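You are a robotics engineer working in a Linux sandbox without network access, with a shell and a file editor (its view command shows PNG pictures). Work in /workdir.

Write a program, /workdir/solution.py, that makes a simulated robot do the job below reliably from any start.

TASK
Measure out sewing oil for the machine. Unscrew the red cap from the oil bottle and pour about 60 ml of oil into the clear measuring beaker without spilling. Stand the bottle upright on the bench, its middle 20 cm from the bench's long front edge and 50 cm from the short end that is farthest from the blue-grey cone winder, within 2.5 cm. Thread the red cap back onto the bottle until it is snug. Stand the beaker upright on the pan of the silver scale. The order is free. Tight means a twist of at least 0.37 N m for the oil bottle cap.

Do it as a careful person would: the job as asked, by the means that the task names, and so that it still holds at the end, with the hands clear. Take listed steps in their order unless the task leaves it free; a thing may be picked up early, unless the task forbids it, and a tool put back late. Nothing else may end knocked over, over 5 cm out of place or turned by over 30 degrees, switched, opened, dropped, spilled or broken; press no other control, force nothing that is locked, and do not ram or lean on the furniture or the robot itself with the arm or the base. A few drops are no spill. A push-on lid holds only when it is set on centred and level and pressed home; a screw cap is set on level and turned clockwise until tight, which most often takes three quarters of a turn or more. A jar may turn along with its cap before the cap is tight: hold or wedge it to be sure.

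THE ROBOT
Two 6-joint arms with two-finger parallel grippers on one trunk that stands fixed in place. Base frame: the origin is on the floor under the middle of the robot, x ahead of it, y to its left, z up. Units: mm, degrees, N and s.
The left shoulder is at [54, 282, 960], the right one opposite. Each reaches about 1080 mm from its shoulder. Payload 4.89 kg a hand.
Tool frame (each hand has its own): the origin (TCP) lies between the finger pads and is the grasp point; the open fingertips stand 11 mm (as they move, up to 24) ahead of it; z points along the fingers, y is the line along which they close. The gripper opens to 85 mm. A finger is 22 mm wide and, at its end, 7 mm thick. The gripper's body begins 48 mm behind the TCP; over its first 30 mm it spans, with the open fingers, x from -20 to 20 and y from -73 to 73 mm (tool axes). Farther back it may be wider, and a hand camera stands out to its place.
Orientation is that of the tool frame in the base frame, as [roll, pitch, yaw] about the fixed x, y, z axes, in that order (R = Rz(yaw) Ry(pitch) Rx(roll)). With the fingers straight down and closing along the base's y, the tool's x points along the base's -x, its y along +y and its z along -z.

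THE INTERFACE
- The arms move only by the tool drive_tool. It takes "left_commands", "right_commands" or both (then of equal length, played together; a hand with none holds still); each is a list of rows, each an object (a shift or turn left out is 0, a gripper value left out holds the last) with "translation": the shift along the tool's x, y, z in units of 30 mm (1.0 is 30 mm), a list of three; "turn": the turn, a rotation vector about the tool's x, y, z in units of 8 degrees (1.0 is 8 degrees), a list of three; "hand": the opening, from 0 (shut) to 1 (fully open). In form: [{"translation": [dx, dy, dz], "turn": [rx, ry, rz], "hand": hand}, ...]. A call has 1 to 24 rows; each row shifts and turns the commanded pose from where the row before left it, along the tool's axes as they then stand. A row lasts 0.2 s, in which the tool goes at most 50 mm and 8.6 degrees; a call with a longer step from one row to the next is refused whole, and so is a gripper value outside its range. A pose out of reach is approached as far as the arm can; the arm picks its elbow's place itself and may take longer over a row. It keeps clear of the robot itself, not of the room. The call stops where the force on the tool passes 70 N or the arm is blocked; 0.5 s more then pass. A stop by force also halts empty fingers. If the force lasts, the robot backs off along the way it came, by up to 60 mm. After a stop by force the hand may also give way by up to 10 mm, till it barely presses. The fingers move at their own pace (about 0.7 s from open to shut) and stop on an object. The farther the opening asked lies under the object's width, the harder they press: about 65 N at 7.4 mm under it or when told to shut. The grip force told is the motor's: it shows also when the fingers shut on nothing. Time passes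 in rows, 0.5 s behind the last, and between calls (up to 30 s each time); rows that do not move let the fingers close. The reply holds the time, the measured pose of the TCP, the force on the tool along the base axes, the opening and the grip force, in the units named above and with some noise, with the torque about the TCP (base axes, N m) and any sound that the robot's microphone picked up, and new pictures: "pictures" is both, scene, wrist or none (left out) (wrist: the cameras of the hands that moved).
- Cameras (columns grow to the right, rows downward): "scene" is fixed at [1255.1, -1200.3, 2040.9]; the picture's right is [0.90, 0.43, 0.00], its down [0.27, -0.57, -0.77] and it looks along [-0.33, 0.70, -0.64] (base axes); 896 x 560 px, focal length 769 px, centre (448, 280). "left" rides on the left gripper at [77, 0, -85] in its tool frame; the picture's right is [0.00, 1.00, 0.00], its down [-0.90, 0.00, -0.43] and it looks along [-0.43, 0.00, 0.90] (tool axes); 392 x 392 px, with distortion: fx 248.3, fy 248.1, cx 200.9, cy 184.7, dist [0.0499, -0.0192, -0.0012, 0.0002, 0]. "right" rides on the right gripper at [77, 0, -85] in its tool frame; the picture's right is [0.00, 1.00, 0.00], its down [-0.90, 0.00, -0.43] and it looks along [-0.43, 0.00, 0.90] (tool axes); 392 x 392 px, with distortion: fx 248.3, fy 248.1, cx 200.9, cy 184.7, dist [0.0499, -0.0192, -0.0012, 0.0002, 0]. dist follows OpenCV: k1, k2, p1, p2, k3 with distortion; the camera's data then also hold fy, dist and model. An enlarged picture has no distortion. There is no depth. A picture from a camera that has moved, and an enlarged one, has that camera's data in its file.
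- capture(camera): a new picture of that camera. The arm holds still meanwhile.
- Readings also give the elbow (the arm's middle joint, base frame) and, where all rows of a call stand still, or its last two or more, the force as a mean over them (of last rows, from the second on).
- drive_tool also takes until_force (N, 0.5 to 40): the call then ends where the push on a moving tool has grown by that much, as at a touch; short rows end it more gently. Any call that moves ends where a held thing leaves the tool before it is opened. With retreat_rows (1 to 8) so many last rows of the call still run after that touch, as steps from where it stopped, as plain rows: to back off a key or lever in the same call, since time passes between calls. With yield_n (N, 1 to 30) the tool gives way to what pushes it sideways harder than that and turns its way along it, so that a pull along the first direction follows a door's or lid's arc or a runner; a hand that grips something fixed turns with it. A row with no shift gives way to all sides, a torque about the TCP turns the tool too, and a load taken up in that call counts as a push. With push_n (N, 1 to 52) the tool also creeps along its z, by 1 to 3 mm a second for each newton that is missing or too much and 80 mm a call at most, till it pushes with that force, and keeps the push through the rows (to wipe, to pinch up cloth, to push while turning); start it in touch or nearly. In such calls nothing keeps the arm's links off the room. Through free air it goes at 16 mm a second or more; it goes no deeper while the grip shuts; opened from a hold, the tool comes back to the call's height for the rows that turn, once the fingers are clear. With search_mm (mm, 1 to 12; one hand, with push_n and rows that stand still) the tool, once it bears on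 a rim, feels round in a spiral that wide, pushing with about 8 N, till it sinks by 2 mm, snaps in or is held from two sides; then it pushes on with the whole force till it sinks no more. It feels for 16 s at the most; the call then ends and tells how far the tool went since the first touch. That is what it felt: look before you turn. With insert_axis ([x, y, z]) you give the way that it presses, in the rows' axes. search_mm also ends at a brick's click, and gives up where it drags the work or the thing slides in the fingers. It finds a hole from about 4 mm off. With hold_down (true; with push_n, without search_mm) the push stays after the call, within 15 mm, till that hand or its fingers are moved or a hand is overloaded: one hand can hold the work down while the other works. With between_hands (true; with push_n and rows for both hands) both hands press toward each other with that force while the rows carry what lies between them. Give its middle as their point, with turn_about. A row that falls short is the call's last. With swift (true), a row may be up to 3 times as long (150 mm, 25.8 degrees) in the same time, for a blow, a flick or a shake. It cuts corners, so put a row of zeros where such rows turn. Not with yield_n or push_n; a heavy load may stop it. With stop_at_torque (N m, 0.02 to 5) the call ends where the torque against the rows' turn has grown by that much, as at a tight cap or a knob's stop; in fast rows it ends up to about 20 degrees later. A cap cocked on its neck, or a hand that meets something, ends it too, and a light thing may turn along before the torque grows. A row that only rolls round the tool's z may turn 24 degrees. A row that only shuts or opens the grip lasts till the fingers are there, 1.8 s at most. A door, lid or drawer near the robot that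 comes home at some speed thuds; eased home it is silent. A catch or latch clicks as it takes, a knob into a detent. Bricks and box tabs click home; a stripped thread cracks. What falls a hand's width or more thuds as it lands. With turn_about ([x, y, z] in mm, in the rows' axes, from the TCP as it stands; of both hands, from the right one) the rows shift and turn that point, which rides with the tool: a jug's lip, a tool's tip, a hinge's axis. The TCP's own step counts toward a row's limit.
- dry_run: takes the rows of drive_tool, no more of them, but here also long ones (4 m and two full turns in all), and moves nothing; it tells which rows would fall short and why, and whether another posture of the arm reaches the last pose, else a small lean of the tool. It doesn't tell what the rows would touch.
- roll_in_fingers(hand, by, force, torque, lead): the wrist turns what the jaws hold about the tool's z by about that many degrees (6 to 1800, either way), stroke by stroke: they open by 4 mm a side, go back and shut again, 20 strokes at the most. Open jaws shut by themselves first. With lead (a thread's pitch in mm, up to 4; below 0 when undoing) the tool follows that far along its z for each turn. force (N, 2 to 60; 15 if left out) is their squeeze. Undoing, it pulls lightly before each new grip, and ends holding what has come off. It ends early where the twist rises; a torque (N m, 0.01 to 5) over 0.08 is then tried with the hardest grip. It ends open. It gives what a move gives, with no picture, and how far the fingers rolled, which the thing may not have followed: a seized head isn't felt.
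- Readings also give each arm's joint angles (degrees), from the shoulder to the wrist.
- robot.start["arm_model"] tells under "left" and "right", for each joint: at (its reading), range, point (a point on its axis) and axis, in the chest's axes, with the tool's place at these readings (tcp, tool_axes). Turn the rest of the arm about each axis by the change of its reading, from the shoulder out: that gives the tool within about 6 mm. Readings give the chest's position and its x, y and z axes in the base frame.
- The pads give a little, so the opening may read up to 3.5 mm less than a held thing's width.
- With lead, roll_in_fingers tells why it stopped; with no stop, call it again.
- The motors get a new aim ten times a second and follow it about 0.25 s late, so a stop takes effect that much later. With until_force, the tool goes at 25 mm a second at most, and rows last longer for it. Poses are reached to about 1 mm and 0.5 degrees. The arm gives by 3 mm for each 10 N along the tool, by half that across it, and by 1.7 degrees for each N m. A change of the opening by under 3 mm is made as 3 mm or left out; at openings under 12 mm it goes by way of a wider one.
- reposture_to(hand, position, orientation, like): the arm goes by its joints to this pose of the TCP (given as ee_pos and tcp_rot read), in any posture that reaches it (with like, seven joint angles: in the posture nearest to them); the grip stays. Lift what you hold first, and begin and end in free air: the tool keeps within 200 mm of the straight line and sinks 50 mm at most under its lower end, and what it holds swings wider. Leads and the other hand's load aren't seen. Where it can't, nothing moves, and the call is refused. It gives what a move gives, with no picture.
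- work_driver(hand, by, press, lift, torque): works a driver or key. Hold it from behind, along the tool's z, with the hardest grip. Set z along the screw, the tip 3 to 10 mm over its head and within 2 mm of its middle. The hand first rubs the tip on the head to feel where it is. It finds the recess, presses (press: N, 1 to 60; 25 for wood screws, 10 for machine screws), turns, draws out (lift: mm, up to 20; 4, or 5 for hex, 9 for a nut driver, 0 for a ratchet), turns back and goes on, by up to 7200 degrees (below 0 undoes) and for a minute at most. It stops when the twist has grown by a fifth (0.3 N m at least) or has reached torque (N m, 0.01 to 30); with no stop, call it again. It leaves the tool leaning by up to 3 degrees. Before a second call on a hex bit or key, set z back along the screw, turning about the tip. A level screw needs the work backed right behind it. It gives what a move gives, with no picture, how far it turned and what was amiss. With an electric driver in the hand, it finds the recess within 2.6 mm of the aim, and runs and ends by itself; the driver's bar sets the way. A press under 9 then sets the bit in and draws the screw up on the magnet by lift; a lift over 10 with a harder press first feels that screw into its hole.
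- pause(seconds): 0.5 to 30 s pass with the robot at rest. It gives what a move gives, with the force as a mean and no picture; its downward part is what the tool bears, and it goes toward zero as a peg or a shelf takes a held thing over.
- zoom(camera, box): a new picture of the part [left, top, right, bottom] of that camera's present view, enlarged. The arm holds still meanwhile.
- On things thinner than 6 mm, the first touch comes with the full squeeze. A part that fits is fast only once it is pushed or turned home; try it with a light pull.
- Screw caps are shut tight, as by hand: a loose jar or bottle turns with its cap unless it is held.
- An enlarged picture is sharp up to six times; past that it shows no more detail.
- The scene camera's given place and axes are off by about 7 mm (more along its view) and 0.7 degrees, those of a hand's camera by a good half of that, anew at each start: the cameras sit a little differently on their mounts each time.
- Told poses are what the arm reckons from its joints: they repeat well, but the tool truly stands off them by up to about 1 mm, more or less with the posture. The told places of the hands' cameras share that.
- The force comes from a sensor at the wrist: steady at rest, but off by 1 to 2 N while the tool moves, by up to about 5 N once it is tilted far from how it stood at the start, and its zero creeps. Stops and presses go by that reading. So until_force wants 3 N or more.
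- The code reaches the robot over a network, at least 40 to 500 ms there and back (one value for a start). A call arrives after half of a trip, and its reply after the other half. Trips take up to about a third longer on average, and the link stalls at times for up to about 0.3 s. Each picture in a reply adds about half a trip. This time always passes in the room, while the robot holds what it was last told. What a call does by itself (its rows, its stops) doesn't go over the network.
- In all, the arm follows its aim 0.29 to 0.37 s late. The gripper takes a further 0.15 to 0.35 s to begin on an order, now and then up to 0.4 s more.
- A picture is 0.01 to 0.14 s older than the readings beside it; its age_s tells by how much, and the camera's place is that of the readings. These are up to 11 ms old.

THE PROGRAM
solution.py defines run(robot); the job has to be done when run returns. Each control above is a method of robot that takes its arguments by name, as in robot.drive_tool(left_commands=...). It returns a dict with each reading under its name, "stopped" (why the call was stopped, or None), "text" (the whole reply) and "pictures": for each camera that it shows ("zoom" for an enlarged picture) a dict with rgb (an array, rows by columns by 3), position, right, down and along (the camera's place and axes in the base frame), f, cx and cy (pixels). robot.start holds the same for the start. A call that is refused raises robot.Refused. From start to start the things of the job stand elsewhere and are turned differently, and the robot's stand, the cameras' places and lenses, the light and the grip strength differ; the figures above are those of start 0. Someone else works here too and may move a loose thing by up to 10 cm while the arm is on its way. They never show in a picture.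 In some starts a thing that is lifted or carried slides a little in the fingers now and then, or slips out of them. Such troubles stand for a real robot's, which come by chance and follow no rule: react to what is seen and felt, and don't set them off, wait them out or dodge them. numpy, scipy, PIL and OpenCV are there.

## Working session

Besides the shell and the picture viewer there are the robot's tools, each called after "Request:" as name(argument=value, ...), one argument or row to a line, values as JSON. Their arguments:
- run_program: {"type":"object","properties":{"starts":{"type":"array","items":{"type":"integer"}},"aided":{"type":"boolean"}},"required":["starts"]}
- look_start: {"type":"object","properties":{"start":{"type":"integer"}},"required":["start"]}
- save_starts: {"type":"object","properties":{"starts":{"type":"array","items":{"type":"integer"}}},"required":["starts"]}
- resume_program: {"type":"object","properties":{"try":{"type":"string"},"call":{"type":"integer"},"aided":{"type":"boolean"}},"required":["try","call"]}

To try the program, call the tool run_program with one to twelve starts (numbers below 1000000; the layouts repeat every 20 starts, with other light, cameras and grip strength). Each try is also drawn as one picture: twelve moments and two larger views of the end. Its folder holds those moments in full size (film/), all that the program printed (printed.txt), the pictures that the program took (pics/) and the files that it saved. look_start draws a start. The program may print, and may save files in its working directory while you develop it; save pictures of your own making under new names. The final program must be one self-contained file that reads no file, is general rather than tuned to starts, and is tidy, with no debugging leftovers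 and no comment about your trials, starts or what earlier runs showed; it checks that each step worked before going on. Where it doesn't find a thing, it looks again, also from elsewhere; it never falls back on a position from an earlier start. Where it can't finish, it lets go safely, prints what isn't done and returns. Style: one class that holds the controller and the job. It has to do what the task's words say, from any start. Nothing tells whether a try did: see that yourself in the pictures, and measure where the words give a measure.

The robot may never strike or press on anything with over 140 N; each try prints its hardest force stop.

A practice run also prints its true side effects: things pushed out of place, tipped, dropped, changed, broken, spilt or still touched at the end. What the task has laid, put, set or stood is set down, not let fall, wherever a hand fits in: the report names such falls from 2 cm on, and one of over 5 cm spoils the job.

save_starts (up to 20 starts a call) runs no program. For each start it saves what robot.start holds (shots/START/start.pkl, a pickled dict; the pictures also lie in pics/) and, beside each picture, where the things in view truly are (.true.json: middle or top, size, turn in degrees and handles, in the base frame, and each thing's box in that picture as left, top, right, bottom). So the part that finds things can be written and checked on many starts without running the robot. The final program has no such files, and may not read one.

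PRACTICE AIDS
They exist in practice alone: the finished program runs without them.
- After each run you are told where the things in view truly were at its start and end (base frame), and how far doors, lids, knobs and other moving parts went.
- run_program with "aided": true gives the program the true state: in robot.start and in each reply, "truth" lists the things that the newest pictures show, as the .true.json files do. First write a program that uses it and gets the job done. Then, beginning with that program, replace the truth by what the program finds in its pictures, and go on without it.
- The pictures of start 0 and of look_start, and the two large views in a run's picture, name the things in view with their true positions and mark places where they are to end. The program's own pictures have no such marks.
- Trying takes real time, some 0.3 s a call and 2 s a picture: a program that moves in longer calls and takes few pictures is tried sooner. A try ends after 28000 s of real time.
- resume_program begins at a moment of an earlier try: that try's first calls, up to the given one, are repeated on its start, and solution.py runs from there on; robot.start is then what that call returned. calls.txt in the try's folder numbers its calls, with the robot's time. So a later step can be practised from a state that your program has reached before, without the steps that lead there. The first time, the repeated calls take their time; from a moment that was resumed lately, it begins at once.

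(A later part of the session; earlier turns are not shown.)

```bash
cd /workdir; ls; ls dev; wc -l dev/job.py; cat dev/job.py | sed -n 1,480p
```

```text
dev
pics
runs
shots
solution.py
start0
__pycache__
a.png
aided.py
b.png
base.py
data.py
e1.py
e10.py
e11.py
e2.py
e3.py
e4.py
e5.py
e6.py
e7.py
e8.py
e9.py
job.py
m0.png
m1.png
m2.png
m3.png
m4.png
mont.py
o1.py
probe1.py
see.py
t1.py
t2.py
t3.py
tile.py
v.png
1090 dev/job.py
"""Measure out 60 ml of sewing oil.

The right hand stands the beaker on the scale, then holds the bottle and pours.
The left hand works the cap and watches the scale's display during the pour.
Things are found by fitting their outlines to the hand cameras' pictures.
Units: mm, degrees, N, N m, g and s. The place of a bottle or beaker is the middle of its foot.
"""
import itertools
from collections import Counter

import cv2
import numpy as np
from scipy.optimize import minimize
from scipy.spatial.transform import Rotation

HANDS = ("right", "left")
UP = np.array([0.0, 0.0, 1.0])

# The job.
OIL_GRAMS = 60 * 0.89
FROM_FRONT, FROM_END = 200, 500
SNUG_TORQUE = 0.55

# The things. A shape is an upright frustum: radius and height at its foot, then at its top.
BENCH_HEIGHT = 800
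SCALE_SIZE = np.array([218.0, 168.0, 18.0])
PAN, DISPLAY, BUTTON = (18, 0, 0), (-85, 0, 0), (-85, -55, 0)  # from the middle of the scale's top
BEAKER = (29, 0, 34, 85)
COLLAR = (14.45, 139.3, 14.45, 140.7)
CAP = (14.7, 145.1, 14.6, 160.2)  # where it sits when screwed home
CAP_MIDDLE, NECK_TOP, NECK_RADIUS, BOTTLE_RADIUS = 153, 158, 12, 28
THREAD_PITCH = 3

# The grips: the TCP's height over the thing's foot, and the openings at which it is held.
BEAKER_GRIP, BOTTLE_GRIP, CAP_GRIP = 62, 86, CAP_MIDDLE + 18
BEAKER_GAP, BOTTLE_GAP, CAP_GAP = (64.5, 74), (46, 60), (25, 34)
OPEN, BEAKER_SQUEEZE, CAP_CLEAR = 85, 63, 50

# The hand as balls (x, y, z, radius) in the tool frame: fingers, knuckles, body, camera.
HAND_BALLS = np.array(
    [(0, side * 47, z, 13) for side in (-1, 1) for z in (3, -17)]
    + [(0, side * 55, z, 21) for side in (-1, 1) for z in (-42, -70)]
    + [(0, 0, z, 43) for z in (-95, -130, -165, -200, -240)]
    + [(75, 0, -98, 23), (50, 0, -115, 12), (-47, 0, -98, 30)], float)
CAMERA_MOUNT = np.array([77.0, 0.0, -85.0])
# Edges of an open finger's pad that its own camera sees against the background.
PAD_EDGES = [[(10.7, 49.5, 1), (10.7, 49.5, 7)], [(9.7, 48.5, 9.64), (9.7, 43.5, 9.64)],
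             [(6.7, 42.5, 11), (-6.7, 42.5, 11)], [(-10.7, 42.5, 7), (-10.7, 42.5, -15)]]
# Joint angles from which the right arm's two postures are solved.
POSTURES = {"steep": [20, 40, 0, 80, 150, 90, 0], "level": [20, 50, 0, 70, 30, -85, 0]}
# Where the right hand hovers for a search: from the front edge, from the right end, height.
STATIONS = [(210, 220, 400), (60, 250, 400), (330, 260, 340), (200, 120, 330), (140, 330, 330)]

# The pour: tilt, the lip's distance from the beaker's axis and its height over the rim.
POUR_PATH = np.array([(0, 75, 92), (15, 60, 80), (30, 42, 60), (45, 25, 42),
                      (55, 12, 32), (70, 10, 24), (90, 10, 19), (102, 10, 19)], float)
POUR_HEADING, DRY_TILT = 25, 70

# The display's characters as 9 rows of 6 ink levels.
GLYPHS = {
    "0": "069960 494494 770077 960068 960069 860068 780087 495594 059850",
    "1": "049800 788800 407800 007800 007800 007800 007800 338933 999998",
    "2": "169961 594496 440087 000296 002881 039710 297100 794343 999999",
    "3": "169961 694496 330087 002494 008961 001287 540069 794497 169972",
    "4": "001880 005980 018580 065480 281480 740491 999999 222592 000480",
    "5": "499994 592221 680000 697971 685596 000079 330079 794596 169960",
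    "6": "048971 395495 680010 864650 996696 870079 780069 495496 058961",
    "7": "999999 344488 000293 000860 004920 008700 039400 059200 069100",
    "8": "169971 693396 780087 394493 178871 780087 960069 782387 179971",
    "9": "169950 694594 970087 970079 695599 168578 110087 694593 179940",
    "g": "179657 692299 960069 960069 880079 497789 034268 472286 179971",
}


# ---------------------------------------------------------------- geometry

def turn(axis, angle):
    return Rotation.from_rotvec(np.radians(angle) * np.asarray(axis, float)).as_matrix()


def aim(heading, pitch, roll=0):
    """Tool axes with the fingers toward heading and pitched down; roll 180 puts the camera on top."""
    return turn(UP, heading) @ turn([0, 1, 0], pitch + 90) @ turn(UP, roll)


def bearing(vector):
    return np.degrees(np.arctan2(vector[1], vector[0]))


def apart(a, b):
    """Horizontal distance."""
    return np.linalg.norm((np.asarray(a) - b)[..., :2], axis=-1)


def grid(*axes):
    return np.array(list(itertools.product(*axes)), float)


def around(place, span, step):
    return place + grid(*[np.arange(-(half // step), half // step + 1) * step for half in span])


def placed(points, poses):
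    """Copies of points (..., 3), one for each pose (x, y, z, yaw)."""
    axes = Rotation.from_rotvec(np.radians(poses[:, 3:]) * UP).as_matrix()
    return np.einsum("nij,lkj->nlki", axes, points) + poses[:, None, None, :3]


def outline(eye, places, shape, count=16):
    """Lines of a shape at each place, as seen from eye: its silhouette (four lines, anticlockwise),
    then the two arcs that lie inside the silhouette."""
    r0, z0, r1, z1 = shape
    to_eye = eye - places
    facing, height = np.arctan2(to_eye[:, 1:2], to_eye[:, :1]), to_eye[:, 2:]
    radius = r0 + (r1 - r0) * (height - z0) / (z1 - z0)
    half = np.arccos(np.clip(radius / (np.hypot(to_eye[:, :1], to_eye[:, 1:2]) + 1e-6), -1, 1))
    t = np.linspace(0, 1, count + 1)

    def arc(r, z, start, sweep):
        angle = facing + start + t * sweep
        return places[:, None] + np.stack([r * np.cos(angle), r * np.sin(angle), z + 0 * angle], -1)

    def side(a, b):
        return a[:, -1:] + (b[:, :1] - a[:, -1:]) * t[:, None]

    foot = arc(r0, z0, -half, 2 * half - 2 * np.pi * (height < z0))
    top = arc(r1, z1, half, 2 * np.pi * (height > z1) - 2 * half)
    return np.stack([foot, side(foot, top), top, side(top, foot),
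                     arc(r0, z0, half, 2 * np.pi - 2 * half), arc(r1, z1, -half, 2 * half)], 1)


def clearance(balls, posts):
    """Least gap between balls (x, y, z, radius) and upright posts (x, y, radius, top)."""
    posts = np.array(posts, float)
    beside = np.maximum(apart(balls[:, None], posts) - posts[:, 2], 0)
    above = np.maximum(balls[:, None, 2] - posts[:, 3], 0)
    return (np.hypot(beside, above) - balls[:, None, 3]).min()


def hand_balls(position, axes):
    return np.c_[HAND_BALLS[:, :3] @ axes.T + position, HAND_BALLS[:, 3]]


# ---------------------------------------------------------------- pictures

def project(picture, points):
    offset = np.asarray(points, float) - picture["position"]
    depth = np.maximum(offset @ picture["along"], 1)
    u, v = offset @ picture["right"] / depth, offset @ picture["down"] / depth
    if "dist" in picture:
        k1, k2, p1, p2, k3 = picture["dist"]
        r2 = np.minimum(u * u + v * v, 2)
        gain = 1 + r2 * (k1 + r2 * (k2 + r2 * k3)) + 2 * (p1 * v + p2 * u)
        u, v = u * gain + p2 * r2, v * gain + p1 * r2
    return np.stack([picture["cx"] + picture["f"] * u, picture["cy"] + picture.get("fy", picture["f"]) * v], -1)


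def pixels_per_mm(picture, point):
    return picture["f"] / max((point - picture["position"]) @ picture["along"], 60)


def blur(image, sigma):
    return cv2.GaussianBlur(image.astype(np.float32), (0, 0), sigma)


def sample(image, pixels):
    """The image at pixels (rows, columns, 2); NaN outside it."""
    pixels = np.clip(pixels - 0.5, -9, 9999).astype(np.float32)
    return cv2.remap(image, pixels, None, cv2.INTER_LINEAR, borderValue=(np.nan,) * 3)


def top_view(picture, middle, yaw, size, mm):
    """The level patch round middle as seen from above by one who faces yaw."""
    columns, rows = ((np.arange(n) - (n - 1) / 2) * mm for n in size)
    ahead, left, _ = turn(UP, yaw).T
    points = middle - columns[None, :, None] * left - rows[:, None, None] * ahead
    return np.nan_to_num(sample(picture["rgb"].astype(np.float32), project(picture, points)))


def segments(picture, lines):
    """Middles and directions, in pixels, of the pieces of lines (trials, lines, points, 3)."""
    pixels = project(picture, lines)
    middles, directions = (pixels[:, :, 1:] + pixels[:, :, :-1]) / 2, np.diff(pixels, axis=2)
    return middles.reshape(len(lines), -1, 2), directions.reshape(len(lines), -1, 2)


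def steps_across(picture, image, width):
    """A function of anticlockwise lines: by how much image is higher inside than outside."""
    image = blur(image, width / 2)

    def steps(lines):
        middles, directions = segments(picture, lines)
        inward = width * directions[..., ::-1] * [1, -1] / (np.linalg.norm(directions, axis=-1)[..., None] + 1e-9)
        return np.nan_to_num(sample(image, middles + inward) - sample(image, middles - inward))
    return steps


def edges_along(picture, sigma):
    """A function of lines: how well (-1 to 1) edges of any sign and strength run along them."""
    gy, gx = np.gradient(blur(np.log(picture["rgb"].mean(2) + 20), sigma))
    energy = blur(gx * gx + gy * gy, sigma)
    energy += 2 * np.percentile(energy, 30) + 1e-7
    field = blur(np.dstack([gx * gx - gy * gy, 2 * gx * gy]), sigma) / energy[..., None]

    def match(lines):
        middles, directions = segments(picture, lines)
        du, dv = np.moveaxis(directions, -1, 0)
        length = np.hypot(du, dv) + 1e-9
        cos2, sin2 = np.moveaxis(np.nan_to_num(sample(field, middles)), -1, 0)
        return ((cos2 * (dv * dv - du * du) - 2 * sin2 * du * dv) / length).sum(1) / length.sum(1)
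    return match


def rate_all(score, trials):
    return np.concatenate([score(part) for part in np.array_split(trials, len(trials) // 3000 + 1)])


def best_fit(score, trials, step):
    """The best of the trials, refined along the axes that have a step, and its score."""
    start = trials[rate_all(score, trials).argmax()]
    basis = np.diag(step)[np.asarray(step) > 0]
    simplex = np.vstack([np.zeros(len(basis)), np.eye(len(basis))])
    result = minimize(lambda x: -score((start + x @ basis)[None])[0], simplex[0], method="Nelder-Mead",
                      options={"initial_simplex": simplex, "xatol": 0.02, "fatol": 1e-3})
    return start + result.x @ basis, -result.fun


def fit_red(picture, shapes, trials, free=(1, 1, 0)):
    """The place of the bottle's foot at which its red shapes fit the picture best, and the score."""
    r, g, b = np.moveaxis(picture["rgb"].astype(np.float32), -1, 0)
    redness = np.clip((r - g - np.maximum(g - b, 0)) / 120, 0, 1)
    weights = np.repeat([0.35, 0.15, 0.35, 0.15], 16) / 16 / len(shapes)

    def scorer(mm, near):
        steps = steps_across(picture, redness, max(1.2, mm * pixels_per_mm(picture, near + CAP_MIDDLE * UP)))
        return lambda places: sum(steps(outline(picture["position"], places, shape)[:, :4]) @ weights
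                                  for shape in shapes)

    place, _ = best_fit(scorer(2, trials.mean(0)), trials, 2.0 * np.array(free))
    place, score = best_fit(scorer(1, place), place[None], 1.0 * np.array(free))
    return best_fit(scorer(0.35, place), place[None], 0.4 * np.array(free))[0], score


def beaker_scorer(picture, near):
    match = edges_along(picture, max(0.8, pixels_per_mm(picture, near)))
    return lambda places: match(outline(picture["position"], places, BEAKER, 12))


def fit_beaker(picture, trials):
    return best_fit(beaker_scorer(picture, trials.mean(0)), trials, [1.5, 1.5, 0])


def fit_scale(picture, trials):
    """The scale's top (x, y, z, yaw) from its sides, its display and its button, and the score."""
    def box(middle, half, corner):
        ends = np.array([[(sign * half[0], corner - half[1], 0), (sign * half[0], half[1] - corner, 0)]
                         for sign in (-1, 1)]
                        + [[(corner - half[0], sign * half[1], 0), (half[0] - corner, sign * half[1], 0)]
                           for sign in (-1, 1)])
        return np.linspace(ends[:, 0], ends[:, 1], 9, axis=1) + middle

    angle = np.linspace(0, 2 * np.pi, 9)
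    button = BUTTON + 9.3 * np.stack([np.cos(angle), np.sin(angle), 0 * angle], -1)
    sides, marks = box(0, SCALE_SIZE / 2, 20), np.vstack([box(DISPLAY, (12, 30), 1), [button]])
    match = edges_along(picture, max(0.9, 1.2 * pixels_per_mm(picture, trials.mean(0)[:3])))
    return best_fit(lambda poses: (match(placed(sides, poses)) + match(placed(marks, poses))) / 2,
                    trials, [2, 2, 0, 1])


def fit_corner(picture, trials, side):
    """The bench's right (side 1) or left (side -1) front corner (x, y, z, yaw), and the score."""
    edges = np.array([np.linspace((0, side * 300, 0), (0, 0, 0), 13), np.linspace((0, 0, 0), (260, 0, 0), 13)])
    brightness = np.log(picture["rgb"].mean(2) + 20)

    def scorer(width):
        steps = steps_across(picture, brightness, width)
        return lambda poses: np.tanh(side * steps(placed(edges, poses)) / 0.25).mean(1)

    pose, score = best_fit(scorer(5), trials, [5, 5, 0, 2])
    return best_fit(scorer(1.5), pose[None], [2, 2, 0, 0.5])[0], score


def fit_mount(pictures):
    """How far a hand's camera sits off its nominal place, from the open fingers in its pictures."""
    edges = np.array([np.linspace(*ends, 9) for ends in PAD_EDGES])
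    edges = np.concatenate([edges, (edges * [1, -1, 1])[:, ::-1]])

    def scorer(width):
        views = [(steps_across(picture, np.sqrt(picture["rgb"].mean(2)), width), *picture["tool"])
                 for picture in pictures]
        return lambda shifts: np.mean([np.tanh(-steps((edges - shifts[:, None, None]) @ axes.T + tcp) / 5).mean(1)
                                       for steps, tcp, axes in views], 0)

    shift, _ = best_fit(scorer(2.5), around(np.zeros(3), (15, 15, 15), 1.5), [1, 1, 1])
    return best_fit(scorer(1), shift[None], [0.5, 0.5, 0.5])


def largest_blue_grey(picture, white):
    """The middle, at a winder's height, of the largest blue-grey patch, or None."""
    r, g, b = np.moveaxis(blur(picture["rgb"], 1) / white, -1, 0)
    mask = (b > 1.12 * r) & (b < 1.7 * r) & (g > 0.88 * b) & (g > 1.08 * r) & (b > 0.35)
    mask = cv2.morphologyEx(mask.astype(np.uint8), cv2.MORPH_OPEN, np.ones((3, 3)))
    count, _, stats, middles = cv2.connectedComponentsWithStats(mask)
    if count < 2 or stats[1:, cv2.CC_STAT_AREA].max() < 400:
        return None
    u, v = (middles[1 + stats[1:, cv2.CC_STAT_AREA].argmax()] - (picture["cx"], picture["cy"])) / picture["f"]
    ray = picture["along"] + u * picture["right"] + v * picture["down"]
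    if ray[2] > -0.15:
        return None
    return picture["position"] + ray * (BENCH_HEIGHT + 80 - picture["position"][2]) / ray[2]


def read_display(picture, middle, yaw):
    """The grams that the display shows, or None."""
    grey = top_view(picture, middle, yaw, (230, 110), 0.35).mean(2)
    ink, paper = np.percentile(grey[30:80, 55:175], [5, 80])
    _, labels, stats, _ = cv2.connectedComponentsWithStats((grey < (ink + paper) / 2).astype(np.uint8), connectivity=4)
    shapes = np.array([[int(level) / 9 for level in rows.replace(" ", "")] for rows in GLYPHS.values()])
    text = ""
    for label in np.argsort(stats[:, 0]):
        x, y, width, height, _ = stats[label]
        if label and 36 < height < 54 and 15 < width < 75 and 0 < x < grey.shape[1] - width:
            glyph = (labels[y:y + height, x:x + width] == label).astype(np.float32)
            misfit = np.abs(shapes - cv2.resize(glyph, (6, 9), interpolation=cv2.INTER_AREA).ravel()).mean(1)
            text += list(GLYPHS)[misfit.argmin()] if misfit.min() < 0.13 else "?"
    return int(text[:-1]) if text[:-1].isdigit() and text[-1] == "g" else None


class OilJob:
    """Controls both arms and does the job. A step that goes wrong raises RuntimeError."""

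    TRIES = 4

    def __init__(self, robot):
        self.robot = robot
        self.readings = start = robot.start
        self.arms = start["arm_model"]
        self.chest = np.array(start["chest position"]), np.array(start["chest axes"]).T
        self.lenses = {hand: start["pictures"][hand] for hand in HANDS}
        self.start_axes = {hand: self.pose(hand)[1] for hand in HANDS}
        self.mounts = {hand: CAMERA_MOUNT for hand in HANDS}
        self.posture = "steep"
        self.failures = Counter()

        self.corner = self.scale = self.goal = None
        self.bottle = self.beaker = None  # where they were last seen; None if they have to be searched for
        self.hold = None  # the held bottle's foot in the right tool frame
        self.standing = True  # the bottle rests on the bench
        self.on_pan = False
        self.capped = self.snug = True
        self.snug_height = None  # of the cap over the collar, as it was found
        self.empty = None  # the reading with the empty beaker
        self.oil = 0

    # ------------------------------------------------------------ the arms

    def pose(self, hand):
        axes = Rotation.from_euler("xyz", self.readings[hand + "_tcp_rot"], degrees=True).as_matrix()
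        return np.array(self.readings[hand + "_ee_pos"], float), axes

    def holds(self, hand, gap):
        return gap[0] < self.readings[hand + "_finger_gap"] < gap[1] and self.readings[hand + "_gripper_force"] > 8

    def right_arm(self, angles):
        """The right tool's position and axes, and the joints' points and axes, at these angles."""
        arm = self.arms["right"]
        shift, rotation = self.chest
        points, axes = [], []
        for axis, point, zero, angle in zip(np.array(arm["axis"]), np.array(arm["point"]), arm["at"], angles):
            points.append(rotation @ point + shift)
            axes.append(rotation @ axis)
            rotation = rotation @ turn(axis, angle - zero)
            shift = points[-1] - rotation @ point
        return rotation @ arm["tcp"] + shift, rotation @ np.array(arm["tool_axes"]).T, np.array(points), np.array(axes)

    def solve(self, position, axes, posture):
        """The right arm's angles for a pose, or None if it lies too near a limit or a singularity."""
        angles = np.array(POSTURES[posture], float)
        for _ in range(60):
            tcp, tool, points, joints = self.right_arm(angles)
            error = np.r_[position - tcp, 200 * Rotation.from_matrix(axes @ tool.T).as_rotvec()]
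            if np.linalg.norm(error) < 0.5:
                low, high = np.array(self.arms["right"]["range"]).T
                free = ((angles > low + 5) & (angles < high - 5) | (low == high)).all()
                return angles if free and angles[3] > 15 and abs(np.sin(np.radians(angles[5]))) > 0.3 else None
            jacobian = np.vstack([np.cross(joints, tcp - points).T, 200 * joints.T])
            change = jacobian.T @ np.linalg.solve(jacobian @ jacobian.T + 25 * np.eye(6), error)
            angles += np.degrees(change * min(1, 0.4 / np.abs(change).max()))
        return None

    def heading_to(self, place):
        """The direction in which the right arm reaches for a place."""
        return bearing(place - self.chest[0] - self.chest[1] @ self.arms["right"]["point"][0])

    def drive(self, hand, rows, **guards):
        """Plays rows. Tells whether a guard ended them; any other stop is an error."""
        for first in range(0, len(rows), 24):
            self.readings = self.robot.drive_tool(**{hand + "_commands": rows[first:first + 24]}, **guards)
            if self.readings["stopped"]:
                if not guards:
                    raise RuntimeError(f"the {hand} arm was stopped: {self.readings['stopped']}")
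                return True
        return False

    def follow(self, hand, way, speed=240, spin=40, opening=None, **guards):
        """Goes through the poses of way in straight lines, at speed (mm/s) and spin (degrees/s) at most."""
        position, axes = self.pose(hand)
        rows = []
        for target, target_axes in way:
            rotation = Rotation.from_matrix(axes.T @ target_axes).as_rotvec()
            seconds = max(np.linalg.norm(target - position) / speed, np.degrees(np.linalg.norm(rotation)) / spin)
            count = max(1, int(np.ceil(seconds / 0.2)))
            for i in range(count):
                row_axes = axes @ Rotation.from_rotvec(rotation * i / count).as_matrix()
                rows.append({"translation": ((target - position) @ row_axes / count / 30).tolist(),
                             "turn": (np.degrees(rotation) / count / 8).tolist()})
            position, axes = target, target_axes
        if opening is not None:
            rows[0]["hand"] = opening / OPEN
        stopped = self.drive(hand, rows, **guards)
        if not guards and np.linalg.norm(self.pose(hand)[0] - position) > 12:
            raise RuntimeError(f"the {hand} hand fell short of its aim")
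        return stopped

    def move(self, hand, position, axes=None, **options):
        return self.follow(hand, [(position, self.pose(hand)[1] if axes is None else axes)], **options)

    def shift(self, hand, offset, **options):
        return self.move(hand, self.pose(hand)[0] + offset, **options)

    def rise(self, hand, height):
        lacking = BENCH_HEIGHT + height - self.pose(hand)[0][2]
        if lacking > 5:
            self.shift(hand, lacking * UP, speed=150)

    def grip(self, hand, opening):
        self.drive(hand, [{"hand": opening / OPEN}])

    def pause(self, seconds):
        self.readings = self.robot.pause(seconds=seconds)

    def roll_left(self, angle, step=20, pitch=0, **guards):
        """Rolls the left wrist to a joint angle, along a thread of that pitch. Lower angles tighten."""
        sweep = self.readings["left_joint angles"][-1] - angle
        count = max(1, int(np.ceil(abs(sweep) / step)))
        row = {"turn": [0, 0, sweep / count / 8], "translation": [0, 0, pitch * sweep / count / 360 / 30]}
        return self.drive("left", [row] * count, **guards)

    def go_high(self, posture, position, axes):
        """Takes the empty right hand through free air to a pose, changing the arm's posture if need be."""
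        self.rise("right", 280)
        if posture == self.posture:
            self.move("right", position, axes, opening=OPEN)
            return
        angles = self.solve(position, axes, posture)
        if angles is None:
            raise RuntimeError("the right arm has no posture for its next pose")
        self.park_left()
        orientation = Rotation.from_matrix(axes).as_euler("xyz", degrees=True)
        self.readings = self.robot.reposture_to(hand="right", position=position.tolist(),
                                                orientation=orientation.tolist(), like=angles.tolist())
        self.posture = posture
        if self.readings["stopped"]:
            raise RuntimeError(f"the right arm was stopped: {self.readings['stopped']}")

    def raise_left(self):
        """Lifts the left hand clear and unwinds its wrist."""
        self.rise("left", 270)
        if abs(self.readings["left_joint angles"][-1]) > 100:
            self.roll_left(0)

    def park_left(self):
        self.raise_left()
        place = self.spot(60, 760, 380)
        if apart(self.pose("left")[0], place) > 20:
            self.move("left", place, aim(0, 90))

    def back_off(self, distance=130):
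        """Opens the right hand and draws it back along its fingers."""
        self.grip("right", OPEN)
```

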